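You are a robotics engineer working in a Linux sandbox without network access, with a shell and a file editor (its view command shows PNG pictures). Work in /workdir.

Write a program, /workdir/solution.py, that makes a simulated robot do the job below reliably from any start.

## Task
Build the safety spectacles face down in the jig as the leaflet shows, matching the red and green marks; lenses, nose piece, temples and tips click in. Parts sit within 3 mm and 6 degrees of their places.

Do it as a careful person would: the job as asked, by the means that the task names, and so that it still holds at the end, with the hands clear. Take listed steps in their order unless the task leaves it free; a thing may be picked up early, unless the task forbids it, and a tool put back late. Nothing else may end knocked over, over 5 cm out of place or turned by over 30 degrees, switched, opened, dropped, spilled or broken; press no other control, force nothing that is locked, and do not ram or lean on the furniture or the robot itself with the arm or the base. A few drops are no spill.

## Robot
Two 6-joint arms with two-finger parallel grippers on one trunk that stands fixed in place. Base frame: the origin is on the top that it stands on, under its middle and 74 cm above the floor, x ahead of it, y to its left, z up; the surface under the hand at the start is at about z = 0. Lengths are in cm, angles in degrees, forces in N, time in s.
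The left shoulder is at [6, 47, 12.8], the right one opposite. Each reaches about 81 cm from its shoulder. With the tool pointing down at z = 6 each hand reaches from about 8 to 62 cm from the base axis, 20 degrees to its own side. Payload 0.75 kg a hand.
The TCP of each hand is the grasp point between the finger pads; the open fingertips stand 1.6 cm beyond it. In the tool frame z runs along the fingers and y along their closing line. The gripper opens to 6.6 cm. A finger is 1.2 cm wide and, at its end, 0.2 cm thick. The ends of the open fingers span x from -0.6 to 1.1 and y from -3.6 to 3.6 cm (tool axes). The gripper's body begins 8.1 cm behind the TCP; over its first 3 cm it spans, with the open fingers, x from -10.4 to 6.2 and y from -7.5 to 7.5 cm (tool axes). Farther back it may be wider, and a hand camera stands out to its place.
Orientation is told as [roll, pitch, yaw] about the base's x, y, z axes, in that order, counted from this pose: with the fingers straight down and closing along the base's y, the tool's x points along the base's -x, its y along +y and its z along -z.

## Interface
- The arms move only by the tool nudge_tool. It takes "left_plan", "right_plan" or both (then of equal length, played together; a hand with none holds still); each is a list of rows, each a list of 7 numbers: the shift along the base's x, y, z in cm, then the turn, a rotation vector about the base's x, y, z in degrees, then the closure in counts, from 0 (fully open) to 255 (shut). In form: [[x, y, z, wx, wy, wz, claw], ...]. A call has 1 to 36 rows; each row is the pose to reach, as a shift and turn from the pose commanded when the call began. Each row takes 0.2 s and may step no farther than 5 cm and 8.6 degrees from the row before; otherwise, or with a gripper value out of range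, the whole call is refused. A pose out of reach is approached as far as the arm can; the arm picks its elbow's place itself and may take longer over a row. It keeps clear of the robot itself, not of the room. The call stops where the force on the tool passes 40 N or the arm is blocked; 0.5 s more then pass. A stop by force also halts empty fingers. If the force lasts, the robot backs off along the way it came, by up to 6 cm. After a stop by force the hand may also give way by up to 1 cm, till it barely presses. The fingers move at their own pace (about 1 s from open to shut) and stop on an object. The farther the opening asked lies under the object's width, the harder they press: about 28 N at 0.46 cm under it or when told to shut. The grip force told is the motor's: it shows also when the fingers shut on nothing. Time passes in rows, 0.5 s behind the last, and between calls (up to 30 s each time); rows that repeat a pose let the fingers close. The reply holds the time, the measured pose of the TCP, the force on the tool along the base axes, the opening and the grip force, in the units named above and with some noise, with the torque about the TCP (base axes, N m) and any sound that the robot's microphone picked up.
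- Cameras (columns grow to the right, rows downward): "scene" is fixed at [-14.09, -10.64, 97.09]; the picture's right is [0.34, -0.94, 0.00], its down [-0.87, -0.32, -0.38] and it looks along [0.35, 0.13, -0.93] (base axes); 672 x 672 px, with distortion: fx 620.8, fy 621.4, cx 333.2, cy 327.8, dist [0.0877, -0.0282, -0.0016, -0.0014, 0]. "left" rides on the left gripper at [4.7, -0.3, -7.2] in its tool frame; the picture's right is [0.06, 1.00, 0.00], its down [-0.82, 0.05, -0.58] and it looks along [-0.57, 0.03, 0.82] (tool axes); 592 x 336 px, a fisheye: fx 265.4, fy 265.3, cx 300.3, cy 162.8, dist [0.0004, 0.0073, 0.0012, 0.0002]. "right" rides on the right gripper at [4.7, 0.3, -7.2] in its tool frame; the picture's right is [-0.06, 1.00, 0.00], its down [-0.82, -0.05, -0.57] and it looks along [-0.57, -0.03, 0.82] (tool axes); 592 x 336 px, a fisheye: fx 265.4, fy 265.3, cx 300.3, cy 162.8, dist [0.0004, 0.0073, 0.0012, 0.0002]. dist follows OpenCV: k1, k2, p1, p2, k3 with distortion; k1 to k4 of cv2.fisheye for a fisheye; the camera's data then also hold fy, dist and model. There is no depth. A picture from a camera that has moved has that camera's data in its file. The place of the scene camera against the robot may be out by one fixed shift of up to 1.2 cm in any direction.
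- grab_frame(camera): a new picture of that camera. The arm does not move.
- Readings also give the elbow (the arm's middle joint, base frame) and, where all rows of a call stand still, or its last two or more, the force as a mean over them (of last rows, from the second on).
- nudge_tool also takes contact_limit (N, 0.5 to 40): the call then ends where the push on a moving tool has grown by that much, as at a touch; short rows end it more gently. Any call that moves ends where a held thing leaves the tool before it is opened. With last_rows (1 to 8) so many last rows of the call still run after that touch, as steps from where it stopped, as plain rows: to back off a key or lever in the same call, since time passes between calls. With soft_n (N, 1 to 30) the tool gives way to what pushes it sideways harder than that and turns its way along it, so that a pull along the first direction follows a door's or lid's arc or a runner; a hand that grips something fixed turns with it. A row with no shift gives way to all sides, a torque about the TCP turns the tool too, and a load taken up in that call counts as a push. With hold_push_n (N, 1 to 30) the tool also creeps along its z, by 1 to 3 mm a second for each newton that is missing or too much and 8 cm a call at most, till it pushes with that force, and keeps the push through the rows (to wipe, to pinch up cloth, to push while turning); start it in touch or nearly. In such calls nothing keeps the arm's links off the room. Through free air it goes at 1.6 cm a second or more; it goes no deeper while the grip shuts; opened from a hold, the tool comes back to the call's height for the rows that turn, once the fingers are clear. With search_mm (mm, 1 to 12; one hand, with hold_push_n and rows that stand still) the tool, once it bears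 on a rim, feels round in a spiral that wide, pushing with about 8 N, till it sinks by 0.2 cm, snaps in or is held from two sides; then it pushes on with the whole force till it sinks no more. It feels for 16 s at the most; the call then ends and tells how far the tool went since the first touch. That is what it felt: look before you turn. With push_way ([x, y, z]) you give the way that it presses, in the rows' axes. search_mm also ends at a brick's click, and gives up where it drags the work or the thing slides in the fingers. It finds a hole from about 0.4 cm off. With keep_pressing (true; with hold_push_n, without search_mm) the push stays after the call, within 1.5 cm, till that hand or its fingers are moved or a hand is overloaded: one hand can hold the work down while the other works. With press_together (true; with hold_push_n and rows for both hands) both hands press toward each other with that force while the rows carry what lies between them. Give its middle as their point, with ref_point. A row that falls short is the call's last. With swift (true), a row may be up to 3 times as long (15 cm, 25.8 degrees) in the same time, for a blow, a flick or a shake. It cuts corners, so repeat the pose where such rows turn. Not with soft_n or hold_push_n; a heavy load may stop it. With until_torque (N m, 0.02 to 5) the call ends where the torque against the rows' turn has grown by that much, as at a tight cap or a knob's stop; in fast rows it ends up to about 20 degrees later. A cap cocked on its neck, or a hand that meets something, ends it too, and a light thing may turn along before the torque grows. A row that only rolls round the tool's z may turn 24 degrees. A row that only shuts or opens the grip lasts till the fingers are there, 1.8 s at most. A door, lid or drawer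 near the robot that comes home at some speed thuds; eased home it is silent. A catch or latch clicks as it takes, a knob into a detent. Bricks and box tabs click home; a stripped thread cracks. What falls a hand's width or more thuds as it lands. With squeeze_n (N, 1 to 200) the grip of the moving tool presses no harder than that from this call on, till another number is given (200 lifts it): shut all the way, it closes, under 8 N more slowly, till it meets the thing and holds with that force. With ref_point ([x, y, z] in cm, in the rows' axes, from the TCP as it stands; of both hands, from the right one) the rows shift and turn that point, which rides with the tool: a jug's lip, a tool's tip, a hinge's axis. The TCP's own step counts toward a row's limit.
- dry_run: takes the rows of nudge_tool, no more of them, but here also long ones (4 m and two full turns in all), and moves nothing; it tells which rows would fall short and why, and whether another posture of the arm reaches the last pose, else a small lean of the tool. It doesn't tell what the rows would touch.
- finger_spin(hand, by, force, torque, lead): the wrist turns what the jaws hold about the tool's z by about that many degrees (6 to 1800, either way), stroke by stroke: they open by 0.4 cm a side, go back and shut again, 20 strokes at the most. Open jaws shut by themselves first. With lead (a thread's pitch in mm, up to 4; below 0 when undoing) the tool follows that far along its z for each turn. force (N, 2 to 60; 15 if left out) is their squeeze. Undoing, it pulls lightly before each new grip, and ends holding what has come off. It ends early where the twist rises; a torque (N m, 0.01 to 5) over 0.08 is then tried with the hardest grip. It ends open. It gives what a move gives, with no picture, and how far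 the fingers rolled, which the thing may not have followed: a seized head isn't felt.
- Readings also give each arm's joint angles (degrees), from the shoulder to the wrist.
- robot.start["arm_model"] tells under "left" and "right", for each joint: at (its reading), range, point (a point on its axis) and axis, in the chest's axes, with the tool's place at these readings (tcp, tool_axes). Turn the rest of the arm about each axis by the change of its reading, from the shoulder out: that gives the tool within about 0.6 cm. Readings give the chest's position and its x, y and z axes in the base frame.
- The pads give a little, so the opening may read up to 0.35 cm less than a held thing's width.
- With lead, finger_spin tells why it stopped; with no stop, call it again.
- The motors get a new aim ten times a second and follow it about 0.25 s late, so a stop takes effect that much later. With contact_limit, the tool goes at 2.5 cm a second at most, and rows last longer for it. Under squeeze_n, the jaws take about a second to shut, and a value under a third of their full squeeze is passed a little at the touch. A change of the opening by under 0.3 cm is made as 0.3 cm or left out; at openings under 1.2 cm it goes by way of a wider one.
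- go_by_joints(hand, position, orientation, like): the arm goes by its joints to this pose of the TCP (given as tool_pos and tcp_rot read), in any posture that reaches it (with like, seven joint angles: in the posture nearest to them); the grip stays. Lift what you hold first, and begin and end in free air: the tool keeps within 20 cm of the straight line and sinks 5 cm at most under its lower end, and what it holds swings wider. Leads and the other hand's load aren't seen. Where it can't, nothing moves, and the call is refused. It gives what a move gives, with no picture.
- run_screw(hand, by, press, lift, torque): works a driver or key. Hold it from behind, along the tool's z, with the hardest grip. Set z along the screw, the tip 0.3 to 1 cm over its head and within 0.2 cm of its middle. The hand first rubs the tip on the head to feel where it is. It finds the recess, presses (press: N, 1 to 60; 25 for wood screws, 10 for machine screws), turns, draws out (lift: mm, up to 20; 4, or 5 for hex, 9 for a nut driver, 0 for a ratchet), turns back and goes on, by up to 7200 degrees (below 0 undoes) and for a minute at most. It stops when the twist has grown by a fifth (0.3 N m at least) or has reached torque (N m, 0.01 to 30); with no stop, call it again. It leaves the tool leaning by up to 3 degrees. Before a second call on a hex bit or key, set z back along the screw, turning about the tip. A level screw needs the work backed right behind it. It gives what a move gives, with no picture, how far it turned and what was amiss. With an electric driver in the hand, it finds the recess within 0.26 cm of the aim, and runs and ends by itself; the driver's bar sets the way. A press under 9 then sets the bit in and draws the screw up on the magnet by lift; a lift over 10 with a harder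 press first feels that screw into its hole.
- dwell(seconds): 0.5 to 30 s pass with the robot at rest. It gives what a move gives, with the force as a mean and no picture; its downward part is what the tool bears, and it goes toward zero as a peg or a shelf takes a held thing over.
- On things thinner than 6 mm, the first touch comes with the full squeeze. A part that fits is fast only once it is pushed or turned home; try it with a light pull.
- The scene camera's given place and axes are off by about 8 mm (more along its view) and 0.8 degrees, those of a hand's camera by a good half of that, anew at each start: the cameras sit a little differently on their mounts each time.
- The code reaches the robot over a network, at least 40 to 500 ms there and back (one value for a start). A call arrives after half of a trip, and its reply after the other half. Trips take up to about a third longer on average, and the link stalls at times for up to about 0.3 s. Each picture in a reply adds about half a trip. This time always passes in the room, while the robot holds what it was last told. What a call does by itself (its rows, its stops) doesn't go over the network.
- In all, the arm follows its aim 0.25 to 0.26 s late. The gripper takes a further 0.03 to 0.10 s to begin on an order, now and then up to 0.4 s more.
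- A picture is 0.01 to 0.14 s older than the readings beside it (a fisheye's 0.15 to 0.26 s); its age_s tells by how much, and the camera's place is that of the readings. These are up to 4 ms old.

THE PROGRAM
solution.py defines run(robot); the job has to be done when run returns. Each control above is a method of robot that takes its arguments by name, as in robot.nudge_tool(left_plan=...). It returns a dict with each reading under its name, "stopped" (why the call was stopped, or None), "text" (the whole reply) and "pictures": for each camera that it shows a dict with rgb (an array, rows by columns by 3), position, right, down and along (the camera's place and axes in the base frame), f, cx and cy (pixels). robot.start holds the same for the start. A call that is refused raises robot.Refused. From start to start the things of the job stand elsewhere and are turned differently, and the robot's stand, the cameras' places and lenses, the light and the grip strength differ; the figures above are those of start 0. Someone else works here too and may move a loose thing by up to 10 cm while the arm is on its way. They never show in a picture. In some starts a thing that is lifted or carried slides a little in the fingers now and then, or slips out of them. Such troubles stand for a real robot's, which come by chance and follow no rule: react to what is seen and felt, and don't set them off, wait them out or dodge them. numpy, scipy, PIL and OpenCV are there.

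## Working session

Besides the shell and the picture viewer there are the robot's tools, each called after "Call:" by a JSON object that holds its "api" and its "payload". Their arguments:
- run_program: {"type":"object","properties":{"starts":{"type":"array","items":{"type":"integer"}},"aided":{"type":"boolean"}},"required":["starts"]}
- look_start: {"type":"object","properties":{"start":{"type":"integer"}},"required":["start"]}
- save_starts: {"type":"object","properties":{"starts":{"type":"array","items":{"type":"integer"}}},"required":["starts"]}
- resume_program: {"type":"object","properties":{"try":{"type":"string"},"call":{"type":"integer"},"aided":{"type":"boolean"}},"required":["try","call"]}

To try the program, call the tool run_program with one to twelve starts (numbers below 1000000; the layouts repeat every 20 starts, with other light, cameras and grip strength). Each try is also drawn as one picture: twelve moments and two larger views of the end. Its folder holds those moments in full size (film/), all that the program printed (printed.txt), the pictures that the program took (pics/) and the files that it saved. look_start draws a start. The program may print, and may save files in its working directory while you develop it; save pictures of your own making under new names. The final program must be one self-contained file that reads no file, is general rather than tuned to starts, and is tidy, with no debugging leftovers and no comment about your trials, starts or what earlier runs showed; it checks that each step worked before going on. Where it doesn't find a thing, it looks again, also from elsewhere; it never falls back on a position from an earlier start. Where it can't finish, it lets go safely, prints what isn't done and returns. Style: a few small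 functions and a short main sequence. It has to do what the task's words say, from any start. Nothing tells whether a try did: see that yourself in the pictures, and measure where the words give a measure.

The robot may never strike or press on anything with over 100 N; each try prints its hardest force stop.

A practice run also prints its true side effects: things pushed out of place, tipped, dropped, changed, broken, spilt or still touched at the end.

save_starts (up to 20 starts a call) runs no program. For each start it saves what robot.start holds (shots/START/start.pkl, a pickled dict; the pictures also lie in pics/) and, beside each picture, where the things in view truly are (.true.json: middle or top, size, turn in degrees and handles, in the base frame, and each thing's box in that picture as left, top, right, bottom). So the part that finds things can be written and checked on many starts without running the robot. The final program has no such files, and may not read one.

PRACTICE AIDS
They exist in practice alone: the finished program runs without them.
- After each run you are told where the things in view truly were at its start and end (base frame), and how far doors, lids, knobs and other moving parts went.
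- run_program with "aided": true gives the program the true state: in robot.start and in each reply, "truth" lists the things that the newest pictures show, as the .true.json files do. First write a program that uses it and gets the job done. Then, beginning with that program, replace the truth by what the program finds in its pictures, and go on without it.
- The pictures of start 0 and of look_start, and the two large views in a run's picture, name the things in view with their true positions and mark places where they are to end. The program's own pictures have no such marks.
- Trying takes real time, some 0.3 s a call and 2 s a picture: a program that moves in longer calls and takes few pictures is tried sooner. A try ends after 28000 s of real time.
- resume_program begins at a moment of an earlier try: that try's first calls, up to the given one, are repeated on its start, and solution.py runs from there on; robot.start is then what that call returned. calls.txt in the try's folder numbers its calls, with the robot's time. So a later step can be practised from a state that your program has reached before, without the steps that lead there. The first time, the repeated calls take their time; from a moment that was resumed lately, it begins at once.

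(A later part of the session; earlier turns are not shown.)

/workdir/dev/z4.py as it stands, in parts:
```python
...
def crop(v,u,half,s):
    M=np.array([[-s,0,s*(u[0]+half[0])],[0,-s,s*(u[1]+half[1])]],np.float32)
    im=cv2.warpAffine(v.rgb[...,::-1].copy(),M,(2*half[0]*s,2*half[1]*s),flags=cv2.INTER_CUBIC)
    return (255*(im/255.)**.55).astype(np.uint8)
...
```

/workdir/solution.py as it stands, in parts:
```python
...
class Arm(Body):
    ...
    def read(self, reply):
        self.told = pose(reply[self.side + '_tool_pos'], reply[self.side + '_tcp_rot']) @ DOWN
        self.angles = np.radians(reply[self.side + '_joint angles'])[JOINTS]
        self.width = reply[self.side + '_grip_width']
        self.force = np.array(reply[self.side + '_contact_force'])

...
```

```bash
cd /workdir && ls && ls src && cat src/*.py > solution.py && python -c "import ast;ast.parse(open('solution.py').read())" && wc solution.py && grep -n -i "debug\|open(\|pickle\|imwrite\|truth" solution.py | head -20; diff solution.py dev/solution_042.py | wc -l
```

```text
dev
pics
runs
shots
solution.py
src
start0
1_math.py
2_shapes.py
3_view.py
4_world.py
5_find.py
6_arm.py
7_cell.py
8_skills.py
 1709 11137 87428 solution.py
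116
```

Call:
{"api": "run_program", "payload": {"starts": [157,158,159,160,161,163,164,165,166,167,168,173]}}

```text
start 157: the program ran to its end; ended at 1373 s after 951 calls; force stops 1, the hardest at 40 N; side effects: none; picture: runs/049_start157/film.png
truly, at the start (base frame, cm): frame front middle [27.5, 32.0, 3.0], turned -90.0 degrees; side shield middle [27.1, -10.5, 3.2], turned -90.0 degrees; side shield middle [27.1, -15.5, 3.2], turned -90.0 degrees; red-dot lens middle [37.5, 36.0, 2.8], turned -90.0 degrees; red-band temple middle [36.0, -10.5, 6.2], turned -90.0 degrees; ear tip middle [34.9, -20.5, 4.0], turned -90.0 degrees; green-dot lens middle [37.0, 27.0, 2.8], turned -90.0 degrees; green-band temple middle [36.0, -15.5, 6.2], turned -90.0 degrees; ear tip middle [34.9, -25.5, 4.0], turned -90.0 degrees; nose piece middle [21.6, 0.7, 0.8], turned 146.0 degrees; leaflet middle [59.3, -0.9, 13.3], turned -75.0 degrees
truly, at the end (base frame, cm): frame front middle [31.0, 6.9, 3.6], turned -90.0 degrees; side shield middle [30.5, 14.1, 5.9], turned -87.0 degrees; side shield middle [30.6, -0.3, 5.9], turned -89.0 degrees; red-dot lens middle [30.9, 10.7, 3.5], turned -90.0 degrees; red-band temple middle [31.9, 14.1, 8.9], turned -87.0 degrees; ear tip middle [31.2, -0.2, 15.4], turned -89.0 degrees; green-dot lens middle [31.0, 3.2, 3.5], turned -90.0 degrees; green-band temple middle [32.0, -0.3, 8.9], turned -89.0 degrees; ear tip middle [31.1, 14.1, 15.4], turned -86.0 degrees; nose piece middle [31.0, 6.9, 4.0], turned -88.0 degrees; steel test ball middle [49.0, 34.0, 1.2], turned -90.0 degrees
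red side ear tip: the fingers did not get it
red side ear tip: it is not where it was
The spectacles are built.

start 158: the program ran to its end; ended at 1409 s after 876 calls; force stops 0; side effects: none; picture: runs/049_start158/film.png
truly, at the start (base frame, cm): frame front middle [22.5, 27.0, 3.0], turned -90.0 degrees; side shield middle [22.1, -15.5, 3.2], turned -90.0 degrees; side shield middle [22.1, -20.5, 3.2], turned -90.0 degrees; red-dot lens middle [32.0, 32.0, 2.8], turned -90.0 degrees; red-band temple middle [31.0, -15.5, 6.2], turned -90.0 degrees; ear tip middle [29.9, -25.5, 4.0], turned -90.0 degrees; green-dot lens middle [31.9, 22.1, 2.8], turned -90.0 degrees; green-band temple middle [31.0, -20.5, 6.2], turned -90.0 degrees; ear tip middle [29.9, -30.5, 4.0], turned -90.0 degrees; nose piece middle [38.1, -27.1, 0.8], turned -112.0 degrees; steel test ball middle [44.0, 29.0, 1.2], turned -90.0 degrees; leaflet middle [53.1, -7.5, 13.3], turned -86.0 degrees
truly, at the end (base frame, cm): frame front middle [26.0, 2.0, 3.6], turned -91.0 degrees; side shield middle [25.7, 9.2, 5.9], turned -90.0 degrees; side shield middle [25.5, -5.3, 5.9], turned -88.0 degrees; red-dot lens middle [26.0, 5.7, 3.5], turned -91.0 degrees; red-band temple middle [27.1, 9.2, 8.9], turned -90.0 degrees; ear tip middle [26.1, -5.3, 15.4], turned -90.0 degrees; green-dot lens middle [26.0, -1.8, 3.5], turned -91.0 degrees; green-band temple middle [26.9, -5.2, 8.9], turned -88.0 degrees; ear tip middle [26.2, 9.1, 15.4], turned -89.0 degrees; nose piece middle [26.0, 2.0, 4.0], turned -91.0 degrees; steel test ball middle [44.0, 29.0, 1.2], turned -90.0 degrees
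The spectacles are built.

start 159: the program ran to its end; ended at 1696 s after 1306 calls; force stops 0; side effects: none; picture: runs/049_start159/film.png
truly, at the start (base frame, cm): frame front middle [27.5, 22.0, 3.0], turned -90.0 degrees; side shield middle [27.1, -20.5, 3.2], turned -90.0 degrees; side shield middle [27.1, -25.5, 3.2], turned -90.0 degrees; red-dot lens middle [37.0, 27.0, 2.8], turned -90.0 degrees; red-band temple middle [36.0, -20.5, 6.2], turned -90.0 degrees; ear tip middle [34.9, -30.5, 4.0], turned -90.0 degrees; green-dot lens middle [36.7, 17.9, 2.8], turned -86.0 degrees; green-band temple middle [36.0, -25.5, 6.2], turned -90.0 degrees; ear tip middle [34.9, -35.5, 4.0], turned -90.0 degrees; nose piece middle [15.1, -9.1, 0.8], turned -17.0 degrees; leaflet middle [57.0, -3.6, 13.3], turned -98.0 degrees; steel test ball middle [49.0, 24.0, 1.2], turned -90.0 degrees
truly, at the end (base frame, cm): frame front middle [31.0, -3.0, 3.6], turned -90.0 degrees; side shield middle [30.6, 4.2, 5.9], turned -89.0 degrees; side shield middle [30.6, -10.1, 5.9], turned -89.0 degrees; red-dot lens middle [31.0, 0.8, 3.5], turned -90.0 degrees; red-band temple middle [32.0, 4.2, 8.9], turned -88.0 degrees; ear tip middle [31.2, -10.2, 15.4], turned -89.0 degrees; green-dot lens middle [31.0, -6.7, 3.5], turned -90.0 degrees; green-band temple middle [32.0, -10.2, 8.9], turned -89.0 degrees; ear tip middle [31.2, 4.2, 15.4], turned -89.0 degrees; nose piece middle [31.1, -3.0, 4.0], turned -90.0 degrees; steel test ball middle [49.0, 24.0, 1.2], turned -90.0 degrees
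nose piece: it cannot be brought to its seat like this
frame: no clear way for the left hand
The spectacles are built.

start 160: the program ran to its end; ended at 1311 s after 839 calls; force stops 0; side effects: none; picture: runs/049_start160/film.png
truly, at the start (base frame, cm): frame front middle [22.5, 27.0, 3.0], turned -90.0 degrees; side shield middle [22.1, -15.5, 3.2], turned -90.0 degrees; side shield middle [22.1, -20.5, 3.2], turned -90.0 degrees; red-dot lens middle [32.0, 32.0, 2.8], turned -90.0 degrees; red-band temple middle [31.0, -15.5, 6.2], turned -90.0 degrees; ear tip middle [29.9, -25.5, 4.0], turned -90.0 degrees; green-dot lens middle [32.2, 22.0, 2.8], turned -92.0 degrees; green-band temple middle [31.0, -20.5, 6.2], turned -90.0 degrees; ear tip middle [29.9, -30.5, 4.0], turned -90.0 degrees; nose piece middle [30.6, -38.3, 0.8], turned 94.0 degrees; leaflet middle [51.0, -10.6, 13.3], turned -93.0 degrees; steel test ball middle [44.0, 29.0, 1.2], turned -90.0 degrees
truly, at the end (base frame, cm): frame front middle [26.0, 1.9, 3.6], turned -90.0 degrees; side shield middle [25.6, 9.1, 5.9], turned -90.0 degrees; side shield middle [25.6, -5.2, 5.9], turned -91.0 degrees; red-dot lens middle [26.0, 5.7, 3.5], turned -90.0 degrees; red-band temple middle [27.0, 9.1, 8.9], turned -91.0 degrees; ear tip middle [26.2, -5.2, 15.4], turned -90.0 degrees; green-dot lens middle [26.0, -1.8, 3.5], turned -90.0 degrees; green-band temple middle [27.0, -5.3, 8.9], turned -91.0 degrees; ear tip middle [26.1, 9.1, 15.4], turned -90.0 degrees; nose piece middle [26.1, 1.9, 4.0], turned -89.0 degrees; steel test ball middle [44.0, 29.0, 1.2], turned -90.0 degrees; leaflet middle [51.0, -10.6, 13.3], turned -93.0 degrees
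The spectacles are built.

start 161: the program ran to its end; ended at 1276 s after 896 calls; force stops 1, the hardest at 41 N; side effects: none; picture: runs/049_start161/film.png
truly, at the start (base frame, cm): frame front middle [27.5, 32.0, 3.0], turned -90.0 degrees; side shield middle [27.1, -10.5, 3.2], turned -90.0 degrees; side shield middle [27.1, -15.5, 3.2], turned -90.0 degrees; red-dot lens middle [36.9, 36.9, 2.8], turned -90.0 degrees; red-band temple middle [36.0, -10.5, 6.2], turned -90.0 degrees; ear tip middle [34.9, -20.5, 4.0], turned -90.0 degrees; green-dot lens middle [36.8, 29.4, 2.4], turned -101.0 degrees; green-band temple middle [36.0, -15.5, 6.2], turned -90.0 degrees; ear tip middle [34.9, -25.5, 4.0], turned -90.0 degrees; nose piece middle [24.8, -0.4, 1.1], turned 101.0 degrees; leaflet middle [57.1, 9.1, 13.3], turned -78.0 degrees; steel test ball middle [49.0, 34.0, 1.2], turned -90.0 degrees
truly, at the end (base frame, cm): frame front middle [31.0, 7.0, 3.6], turned -90.0 degrees; side shield middle [30.7, 14.2, 5.9], turned -90.0 degrees; side shield middle [30.6, -0.2, 5.9], turned -89.0 degrees; red-dot lens middle [31.0, 10.7, 3.5], turned -90.0 degrees; red-band temple middle [32.1, 14.1, 8.9], turned -90.0 degrees; ear tip middle [31.1, -0.2, 15.4], turned -92.0 degrees; green-dot lens middle [31.0, 3.2, 3.5], turned -90.0 degrees; green-band temple middle [32.0, -0.3, 8.9], turned -89.0 degrees; ear tip middle [31.2, 14.2, 15.4], turned -93.0 degrees; nose piece middle [31.1, 7.0, 4.0], turned -90.0 degrees; steel test ball middle [49.0, 34.0, 1.2], turned -90.0 degrees
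red side ear tip: the fingers did not get it
The spectacles are built.

start 163: the program ran to its end; ended at 1431 s after 857 calls; force stops 0; side effects: none; picture: runs/049_start163/film.png
truly, at the start (base frame, cm): frame front middle [27.5, 27.0, 3.0], turned -90.0 degrees; side shield middle [27.1, -15.5, 3.2], turned -90.0 degrees; side shield middle [27.1, -20.5, 3.2], turned -90.0 degrees; red-dot lens middle [37.0, 31.4, 2.8], turned -99.0 degrees; red-band temple middle [36.0, -15.5, 6.2], turned -90.0 degrees; ear tip middle [34.9, -25.5, 4.0], turned -90.0 degrees; green-dot lens middle [37.0, 22.0, 2.8], turned -90.0 degrees; green-band temple middle [36.0, -20.5, 6.2], turned -90.0 degrees; ear tip middle [34.9, -30.5, 4.0], turned -90.0 degrees; nose piece middle [34.0, -34.7, 1.0], turned 94.0 degrees; steel test ball middle [49.0, 29.0, 1.2], turned -90.0 degrees; leaflet middle [58.1, -8.0, 13.3], turned -101.0 degrees
truly, at the end (base frame, cm): frame front middle [31.0, 1.9, 3.6], turned -89.0 degrees; side shield middle [30.5, 9.2, 5.9], turned -90.0 degrees; side shield middle [30.6, -5.2, 5.9], turned -89.0 degrees; red-dot lens middle [30.9, 5.7, 3.5], turned -90.0 degrees; red-band temple middle [31.9, 9.2, 8.9], turned -90.0 degrees; ear tip middle [31.2, -5.2, 15.4], turned -89.0 degrees; green-dot lens middle [31.0, -1.8, 3.5], turned -89.0 degrees; green-band temple middle [32.0, -5.2, 8.9], turned -89.0 degrees; ear tip middle [31.0, 9.1, 15.4], turned -89.0 degrees; nose piece middle [31.0, 1.9, 4.0], turned -90.0 degrees; steel test ball middle [49.0, 29.0, 1.2], turned -90.0 degrees
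The spectacles are built.

start 164: the program ran to its end; ended at 1836 s after 999 calls; force stops 1, the hardest at 49 N; side effects: none; picture: runs/049_start164/film.png
truly, at the start (base frame, cm): frame front middle [22.5, 37.0, 3.0], turned -90.0 degrees; side shield middle [22.1, -5.5, 3.2], turned -90.0 degrees; side shield middle [22.1, -10.5, 3.2], turned -90.0 degrees; red-dot lens middle [32.0, 42.0, 2.8], turned -90.0 degrees; red-band temple middle [31.0, -5.5, 6.2], turned -90.0 degrees; ear tip middle [29.9, -15.5, 4.0], turned -90.0 degrees; green-dot lens middle [31.5, 35.2, 2.3], turned -81.0 degrees; green-band temple middle [31.0, -10.5, 6.2], turned -90.0 degrees; ear tip middle [29.9, -20.5, 4.0], turned -90.0 degrees; nose piece middle [31.3, -27.3, 0.8], turned 49.0 degrees; leaflet middle [52.1, -1.7, 13.3], turned -109.0 degrees; steel test ball middle [44.0, 39.0, 1.2], turned -90.0 degrees
truly, at the end (base frame, cm): frame front middle [26.0, 12.0, 3.6], turned -90.0 degrees; side shield middle [25.6, 19.1, 5.9], turned -90.0 degrees; side shield middle [25.5, 4.8, 5.9], turned -89.0 degrees; red-dot lens middle [26.0, 15.7, 3.5], turned -90.0 degrees; red-band temple middle [27.0, 19.1, 8.9], turned -90.0 degrees; ear tip middle [26.1, 4.8, 15.4], turned -89.0 degrees; green-dot lens middle [26.0, 8.2, 3.5], turned -91.0 degrees; green-band temple middle [26.9, 4.7, 8.9], turned -88.0 degrees; ear tip middle [26.2, 19.2, 15.4], turned -90.0 degrees; nose piece middle [26.0, 11.9, 4.0], turned -90.0 degrees; steel test ball middle [44.0, 39.0, 1.2], turned -90.0 degrees
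green side shield: it slipped out of the fingers
green side ear tip: the fingers did not get it
green side ear tip: it is not where it was
The spectacles are built.

start 165: the program ran to its end; ended at 1294 s after 903 calls; force stops 0; side effects: none; picture: runs/049_start165/film.png
truly, at the start (base frame, cm): frame front middle [17.5, 32.0, 3.0], turned -90.0 degrees; side shield middle [17.1, -10.5, 3.2], turned -90.0 degrees; side shield middle [17.1, -15.5, 3.2], turned -90.0 degrees; red-dot lens middle [27.0, 36.3, 2.8], turned -89.0 degrees; red-band temple middle [26.0, -10.5, 6.2], turned -90.0 degrees; ear tip middle [24.9, -20.5, 4.0], turned -90.0 degrees; green-dot lens middle [27.2, 28.4, 2.7], turned -84.0 degrees; green-band temple middle [26.0, -15.5, 6.2], turned -90.0 degrees; ear tip middle [24.9, -25.5, 4.0], turned -90.0 degrees; nose piece middle [15.4, -4.2, 1.2], turned -42.0 degrees; leaflet middle [47.4, 3.4, 13.3], turned -103.0 degrees; steel test ball middle [39.0, 34.0, 1.2], turned -90.0 degrees
truly, at the end (base frame, cm): frame front middle [21.0, 7.0, 3.6], turned -90.0 degrees; side shield middle [20.5, 14.1, 5.9], turned -90.0 degrees; side shield middle [20.6, -0.2, 5.9], turned -92.0 degrees; red-dot lens middle [20.9, 10.7, 3.5], turned -90.0 degrees; red-band temple middle [21.9, 14.2, 8.9], turned -90.0 degrees; ear tip middle [21.1, -0.2, 15.4], turned -90.0 degrees; green-dot lens middle [21.0, 3.2, 3.5], turned -90.0 degrees; green-band temple middle [22.0, -0.2, 8.9], turned -92.0 degrees; ear tip middle [21.1, 14.2, 15.5], turned -90.0 degrees; nose piece middle [21.0, 7.0, 4.0], turned -90.0 degrees; steel test ball middle [39.0, 34.0, 1.2], turned -90.0 degrees
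The spectacles are built.

start 166: the program ran to its end; ended at 1692 s after 886 calls; force stops 0; side effects: none; picture: runs/049_start166/film.png
truly, at the start (base frame, cm): frame front middle [17.5, 17.0, 3.0], turned -90.0 degrees; side shield middle [17.1, -25.5, 3.2], turned -90.0 degrees; side shield middle [17.1, -30.5, 3.2], turned -90.0 degrees; red-dot lens middle [26.6, 22.4, 2.8], turned -88.0 degrees; red-band temple middle [26.0, -25.5, 6.2], turned -90.0 degrees; ear tip middle [24.9, -35.5, 4.0], turned -90.0 degrees; green-dot lens middle [26.9, 13.4, 2.7], turned -93.0 degrees; green-band temple middle [26.0, -30.5, 6.2], turned -90.0 degrees; ear tip middle [24.9, -40.5, 4.0], turned -90.0 degrees; nose piece middle [14.0, -19.9, 1.1], turned 115.0 degrees; leaflet middle [48.0, -11.7, 13.3], turned -94.0 degrees; steel test ball middle [39.0, 19.0, 1.2], turned -90.0 degrees
truly, at the end (base frame, cm): frame front middle [21.0, -8.0, 3.6], turned -90.0 degrees; side shield middle [20.7, -0.8, 5.9], turned -90.0 degrees; side shield middle [20.6, -15.4, 5.9], turned -85.0 degrees; red-dot lens middle [21.1, -4.3, 3.5], turned -90.0 degrees; red-band temple middle [22.1, -0.9, 8.9], turned -90.0 degrees; ear tip middle [21.2, -15.3, 15.5], turned -89.0 degrees; green-dot lens middle [21.0, -11.8, 3.5], turned -90.0 degrees; green-band temple middle [22.0, -15.3, 8.9], turned -89.0 degrees; ear tip middle [21.2, -0.8, 15.4], turned -91.0 degrees; nose piece middle [21.1, -8.0, 4.0], turned -90.0 degrees; steel test ball middle [39.0, 19.0, 1.2], turned -90.0 degrees; leaflet middle [48.0, -11.7, 13.3], turned -94.0 degrees
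The spectacles are built.

start 167: the program ran to its end; ended at 1355 s after 944 calls; force stops 0; side effects: none; picture: runs/049_start167/film.png
truly, at the start (base frame, cm): frame front middle [27.5, 32.0, 3.0], turned -90.0 degrees; side shield middle [27.1, -10.5, 3.2], turned -90.0 degrees; side shield middle [27.1, -15.5, 3.2], turned -90.0 degrees; red-dot lens middle [37.0, 37.0, 2.8], turned -90.0 degrees; red-band temple middle [36.0, -10.5, 6.2], turned -90.0 degrees; ear tip middle [34.9, -20.5, 4.0], turned -90.0 degrees; green-dot lens middle [36.3, 28.3, 2.7], turned -94.0 degrees; green-band temple middle [36.0, -15.5, 6.2], turned -90.0 degrees; ear tip middle [34.9, -25.5, 4.0], turned -90.0 degrees; nose piece middle [36.7, 1.9, 1.0], turned -170.0 degrees; leaflet middle [54.8, -3.0, 13.3], turned -75.0 degrees; steel test ball middle [49.0, 34.0, 1.2], turned -90.0 degrees
truly, at the end (base frame, cm): frame front middle [31.0, 6.9, 3.6], turned -89.0 degrees; side shield middle [30.5, 14.1, 5.9], turned -89.0 degrees; side shield middle [30.7, -0.3, 5.9], turned -89.0 degrees; red-dot lens middle [30.9, 10.7, 3.5], turned -89.0 degrees; red-band temple middle [31.9, 14.1, 8.9], turned -89.0 degrees; ear tip middle [31.2, -0.2, 15.4], turned -90.0 degrees; green-dot lens middle [31.0, 3.2, 3.5], turned -89.0 degrees; green-band temple middle [32.1, -0.2, 8.9], turned -88.0 degrees; ear tip middle [31.0, 14.1, 15.4], turned -89.0 degrees; nose piece middle [31.0, 6.9, 4.0], turned -89.0 degrees; steel test ball middle [49.0, 34.0, 1.2], turned -90.0 degrees
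green lens: it slipped out of the fingers
The spectacles are built.

start 168: the program ran to its end; ended at 1302 s after 864 calls; force stops 0; side effects: none; picture: runs/049_start168/film.png
truly, at the start (base frame, cm): frame front middle [27.5, 22.0, 3.0], turned -90.0 degrees; side shield middle [27.1, -20.5, 3.2], turned -90.0 degrees; side shield middle [27.1, -25.5, 3.2], turned -90.0 degrees; red-dot lens middle [37.0, 27.0, 2.8], turned -90.0 degrees; red-band temple middle [36.0, -20.5, 6.2], turned -90.0 degrees; ear tip middle [34.9, -30.5, 4.0], turned -90.0 degrees; green-dot lens middle [37.2, 20.0, 2.3], turned -93.0 degrees; green-band temple middle [36.0, -25.5, 6.2], turned -90.0 degrees; ear tip middle [34.9, -35.5, 4.0], turned -90.0 degrees; nose piece middle [38.2, -14.6, 0.8], turned 92.0 degrees; leaflet middle [56.8, -13.7, 13.3], turned -106.0 degrees; steel test ball middle [49.0, 24.0, 1.2], turned -90.0 degrees
truly, at the end (base frame, cm): frame front middle [30.9, -3.1, 3.6], turned -90.0 degrees; side shield middle [30.5, 4.1, 5.9], turned -89.0 degrees; side shield middle [30.6, -10.2, 5.9], turned -90.0 degrees; red-dot lens middle [30.9, 0.7, 3.5], turned -90.0 degrees; red-band temple middle [31.9, 4.1, 8.9], turned -89.0 degrees; ear tip middle [31.1, -10.3, 15.4], turned -88.0 degrees; green-dot lens middle [31.0, -6.8, 3.5], turned -90.0 degrees; green-band temple middle [32.0, -10.3, 8.9], turned -88.0 degrees; ear tip middle [31.1, 4.1, 15.4], turned -89.0 degrees; nose piece middle [31.0, -3.0, 4.0], turned -91.0 degrees; steel test ball middle [49.0, 24.0, 1.2], turned -90.0 degrees; leaflet middle [56.8, -13.7, 13.3], turned -106.0 degrees
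The spectacles are built.

start 173: the program ran to its end; ended at 1495 s after 913 calls; force stops 0; side effects: none; picture: runs/049_start173/film.png
truly, at the start (base frame, cm): frame front middle [22.5, 22.0, 3.0], turned -90.0 degrees; side shield middle [22.1, -20.5, 3.2], turned -90.0 degrees; side shield middle [22.1, -25.5, 3.2], turned -90.0 degrees; red-dot lens middle [32.0, 27.0, 2.8], turned -90.0 degrees; red-band temple middle [31.0, -20.5, 6.2], turned -90.0 degrees; ear tip middle [29.9, -30.5, 4.0], turned -90.0 degrees; green-dot lens middle [31.7, 18.6, 2.6], turned -95.0 degrees; green-band temple middle [31.0, -25.5, 6.2], turned -90.0 degrees; ear tip middle [29.9, -35.5, 4.0], turned -90.0 degrees; nose piece middle [2.8, -10.6, 0.8], turned -126.0 degrees; leaflet middle [54.0, -8.5, 13.3], turned -96.0 degrees
truly, at the end (base frame, cm): frame front middle [26.0, -3.0, 3.6], turned -90.0 degrees; side shield middle [25.6, 4.0, 5.9], turned -82.0 degrees; side shield middle [25.6, -10.2, 5.9], turned -89.0 degrees; red-dot lens middle [26.0, 0.7, 3.5], turned -90.0 degrees; red-band temple middle [27.0, 4.2, 8.9], turned -88.0 degrees; ear tip middle [26.1, -10.2, 15.4], turned -90.0 degrees; green-dot lens middle [26.0, -6.8, 3.5], turned -91.0 degrees; green-band temple middle [27.0, -10.2, 8.9], turned -89.0 degrees; ear tip middle [26.1, 4.1, 15.4], turned -88.0 degrees; nose piece middle [26.1, -3.0, 4.0], turned -90.0 degrees; steel test ball middle [44.0, 24.0, 1.2], turned -90.0 degrees
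The spectacles are built.
```

```bash
cd /workdir && cat src/*.py | cmp - solution.py && echo same && cp solution.py dev/solution_049.py && ls runs/049_start173 runs/049_start173/film && cat runs/049_start173/printed.txt && grep -n -i "shield" solution.py
```

```text
same
runs/049_start173:
calls.txt
film
film.png
pics
printed.txt
solution.py

runs/049_start173/film:
00_0s.png
01_49s.png
02_100s.png
03_138s.png
04_226s.png
05_351s.png
06_532s.png
07_691s.png
08_854s.png
09_1000s.png
10_1232s.png
11_1495s.png
The spectacles are built.
280:def shield_shape():
1044:SHIELD = Kind('clear', 8, (90, -90), 10.45, .4, 7.5, (
1087:        if self.kind is FRAME or self.kind is SHIELD:
1113:            self.add(colour + ' side shield', SHIELD, shield_shape(), temples[side], (0, 0, .8),
1308:                     for slide in ((2.5, 6.5) if part.kind is SHIELD else (.25,)) if pinch.pitch and abs(pitch) < 66}
1474:    """Slides a shield down its temple."""
1516:    enter = {FRAME: lay, LENS: lay, SHIELD: thread}.get(part.kind, plug)
```

View /workdir/runs/049_start173/film.png

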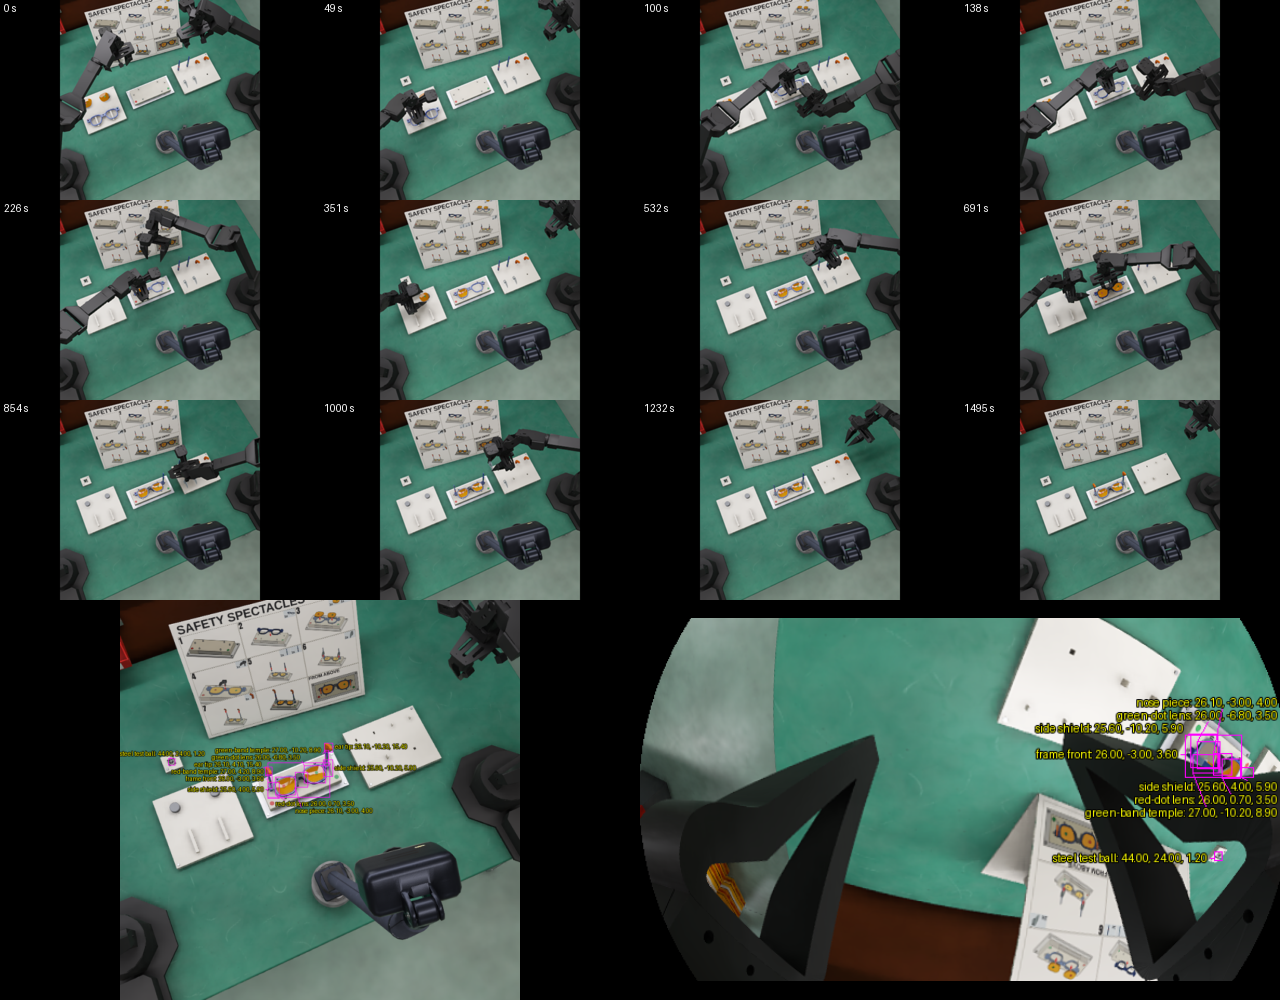

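```bash
cd /workdir && ls -ld --time-style=full-iso runs/049_start*/film.png | awk '{print $6,$7,$9}' && sed -n 1470,1535p solution.py && python - <<'E'
from PIL import Image, ImageDraw
S=[157,158,159,160,161,163,164,165,166,167,168,173]
W=Image.new('RGB',(4*400,3*400))
import glob
for i,s in enumerate(S):
    im=Image.open(sorted(glob.glob(f'runs/049_start{s}/film/*.png'))[-1]).convert('RGB')
    w,h=im.size
    im=im.crop((int(w*.05),int(h*.05),int(w*.85),int(h*.85))).resize((400,400))
    ImageDraw.Draw(im).text((5,5),str(s),fill=(255,255,0))
    W.paste(im,(i%4*400,i//4*400))
W.save('dev/ends_049.png')
E
```

```text
1970-01-01 00:00:00.000000000 runs/049_start157/film.png
1970-01-01 00:00:00.000000000 runs/049_start158/film.png
1970-01-01 00:00:00.000000000 runs/049_start159/film.png
1970-01-01 00:00:00.000000000 runs/049_start160/film.png
1970-01-01 00:00:00.000000000 runs/049_start161/film.png
1970-01-01 00:00:00.000000000 runs/049_start163/film.png
1970-01-01 00:00:00.000000000 runs/049_start164/film.png
1970-01-01 00:00:00.000000000 runs/049_start165/film.png
1970-01-01 00:00:00.000000000 runs/049_start166/film.png
1970-01-01 00:00:00.000000000 runs/049_start167/film.png
1970-01-01 00:00:00.000000000 runs/049_start168/film.png
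1970-01-01 00:00:00.000000000 runs/049_start173/film.png
    hand.sink(part, part.seat((*aside, part.mouth() + .15 if part.kind is LENS else 0)), .12, 3, give=.25)


def thread(hand, part, aside):
    """Slides a shield down its temple."""
    if engage(hand, part, aside):
        hand.sink(part, part.seat((*aside, part.grip.slide)), .55, 4)


def plug(hand, part, aside):
    """Pushes a part in till it clicks. Feeling round may turn it in the fingers or bend a temple, so that comes last."""
    if not engage(hand, part, aside) and part.jams and part.kind is not TIP:
        hand.relax()
        hand.feel()
    if part.near_seat(.35, part.kind.mouth - .17, 10):
        hand.sink(part, part.seat((*aside, -.5)), .25, 28, give=6)


def engage(hand, part, aside):
    """Lowers a part lightly into the mouth of its seat; False if it stays on the edge."""
    hand.sink(part, part.seat((*aside, part.kind.mouth - .35)), .13, 5, give=1)
    return hand.world.clicked or part.height() < part.kind.mouth - .17


def push_again(cell, part):
    """A part pops out if the fingers met the frame before it was quite home; they take it higher up and push once more."""
    hand, higher = part.base, part.seat((0, 0, .3)) @ part.grip.T
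    hand.grip(part.grip.opening)
    hand.go(raised(higher, .5), .15)
    hand.sink(hand, higher, .15, 10, care=5)
    close_on(hand, part.grip)
    cell.world.move(part, part.seat((0, 0, .2)) @ inv(part.T))
    hand.lead = np.zeros(3)
    hand.sink(part, part.seat((0, 0, -.5)), .25, 28, give=6)
    hand.relax()


def back_out(cell, part):
    hand = part.base
    hand.lift(max(1, part.kind.mouth + 2.5 - part.height()))
    cell.world.loosen(part, (.05, .01, .05), (.5, 2, .5), hand.T @ pose(PAD))


def insert(cell, part):
    """Tries the part in its seat, each time a little farther from where that is seen to be, and lets it go there."""
    hand, mouth = part.base, part.kind.mouth
    enter = {FRAME: lay, LENS: lay, SHIELD: thread}.get(part.kind, plug)
    expect(cell.use(hand).travel(carried(part, (0, 0, mouth + 2.7))), 'the hand does not get to its seat')
    helpers = cell.helpers(hand, part.seat((0, 0, mouth + .5))[:3, 3])
    inward = (hand.shoulder - part.T[:3, 3])[:2]
    for aside in np.multiply(ASIDE, 1 + part.jams % 3 / 2) + YIELD * inward / norm(inward) * (part.kind in (NOSE, TEMPLE)):
        hover(cell, part, aside, helpers)
        enter(hand, part, aside)
        snapped = cell.world.clicked
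        hand.relax()
        if snapped and not cell.world.clicked:
            push_again(cell, part)
        if part is not cell.frame:
            cell.nudged()
        if part.kind.play and not cell.world.clicked:
            check_load(cell, part, helpers)
        if cell.world.clicked or part.near_seat(part.kind.play, part.kind.low, 7):
            return leave(cell, part, helpers)
        back_out(cell, part)
        if not (shows := check_load(cell, part, helpers)):
            break
```

View /workdir/dev/ends_049.png

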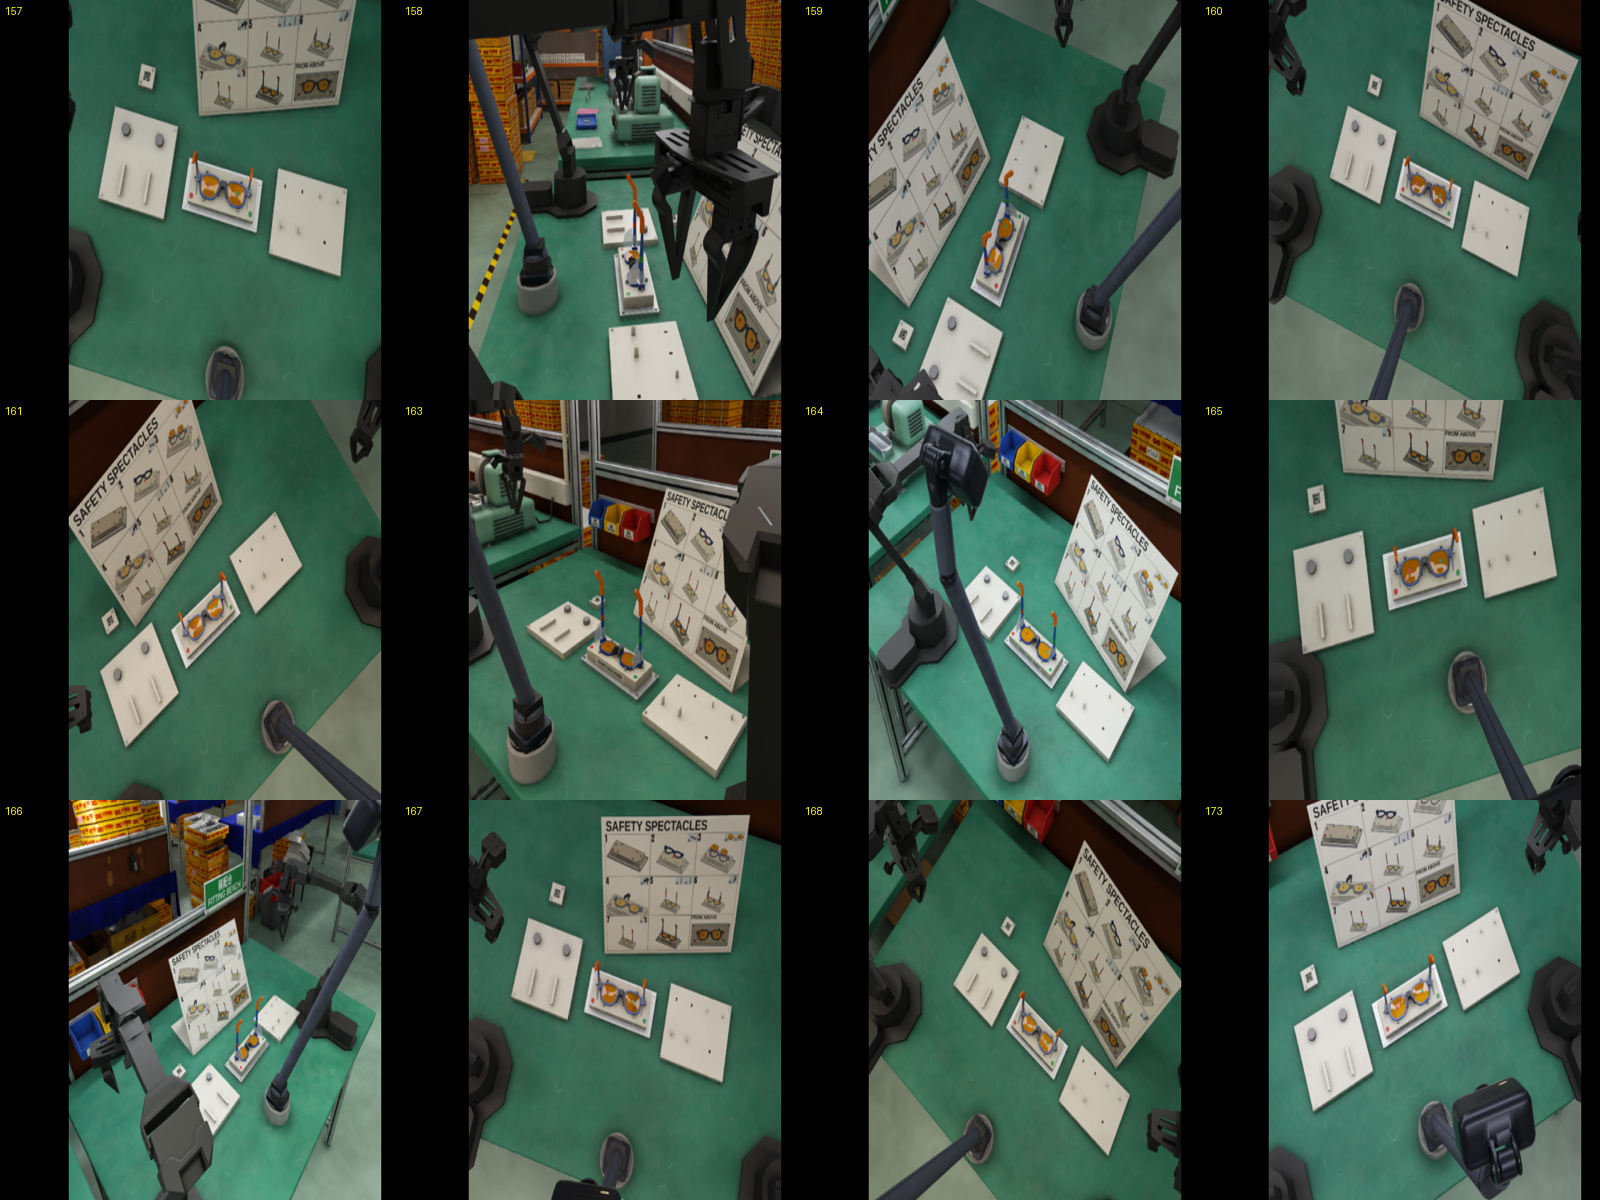

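```bash
cd /workdir && cmp solution.py runs/049_start173/solution.py && echo "identical to the tested file"; grep -n -i -E "trial|earlier run|debug|todo|start [0-9]|open\(|pickle|truth|imwrite|\.save\(" solution.py; grep -n "^import\|^from\|print(" solution.py; tail -32 solution.py
```

```text
identical to the tested file
1244:        trials = [(share / 2 + match, memory) for T, share in guesses
1245:                  for match, memory in [self.trial(part, T, sightings, place)] if match > .5]
1246:        self.world.recall(max(trials, key=lambda trial: trial[0], default=(0, now))[1])
1247:        return bool(trials)
1249:    def trial(self, part, T, sightings, place):
7:import re
8:from collections import namedtuple
9:from itertools import islice, product
11:import cv2
12:import numpy as np
13:from scipy.linalg import expm
14:from scipy.ndimage import binary_dilation, binary_erosion, binary_opening
15:from scipy.spatial import ConvexHull
16:from scipy.spatial.distance import cdist
17:from scipy.spatial.transform import Rotation
18:from scipy.stats.qmc import Halton
1686:        print(*(thing.name + ':' for thing in things), trouble)
1709:    print('Not done: ' + ', '.join(missing) if missing else 'The spectacles are built.')


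def attempt(cell, step, *things):
    """Runs a step; True unless it met with trouble."""
    try:
        step(cell, *things)
        return True
    except (Trouble, cell.robot.Refused) as trouble:
        print(*(thing.name + ':' for thing in things), trouble)
        return False


def build(cell):
    """Mounts part after part; if one keeps failing, it is laid down and the work ends."""
    while (part := next_part(cell)) and part.tries + 2 * part.jams < TRIES:
        part.tries += 1
        if not attempt(cell, mount, part):
            attempt(cell, recover, part)
        if all(other.done() for other in cell.parts):
            attempt(cell, review)
    if part and part.base in cell.hands:
        attempt(cell, set_down, part)


def run(robot):
    cell = Cell(robot)
    if attempt(cell, Cell.settle):
        build(cell)
    for hand in cell.hands:
        attempt(cell, Cell.park, hand)
    missing = [part.name for part in cell.parts if not part.done()]
    print('Not done: ' + ', '.join(missing) if missing else 'The spectacles are built.')
```

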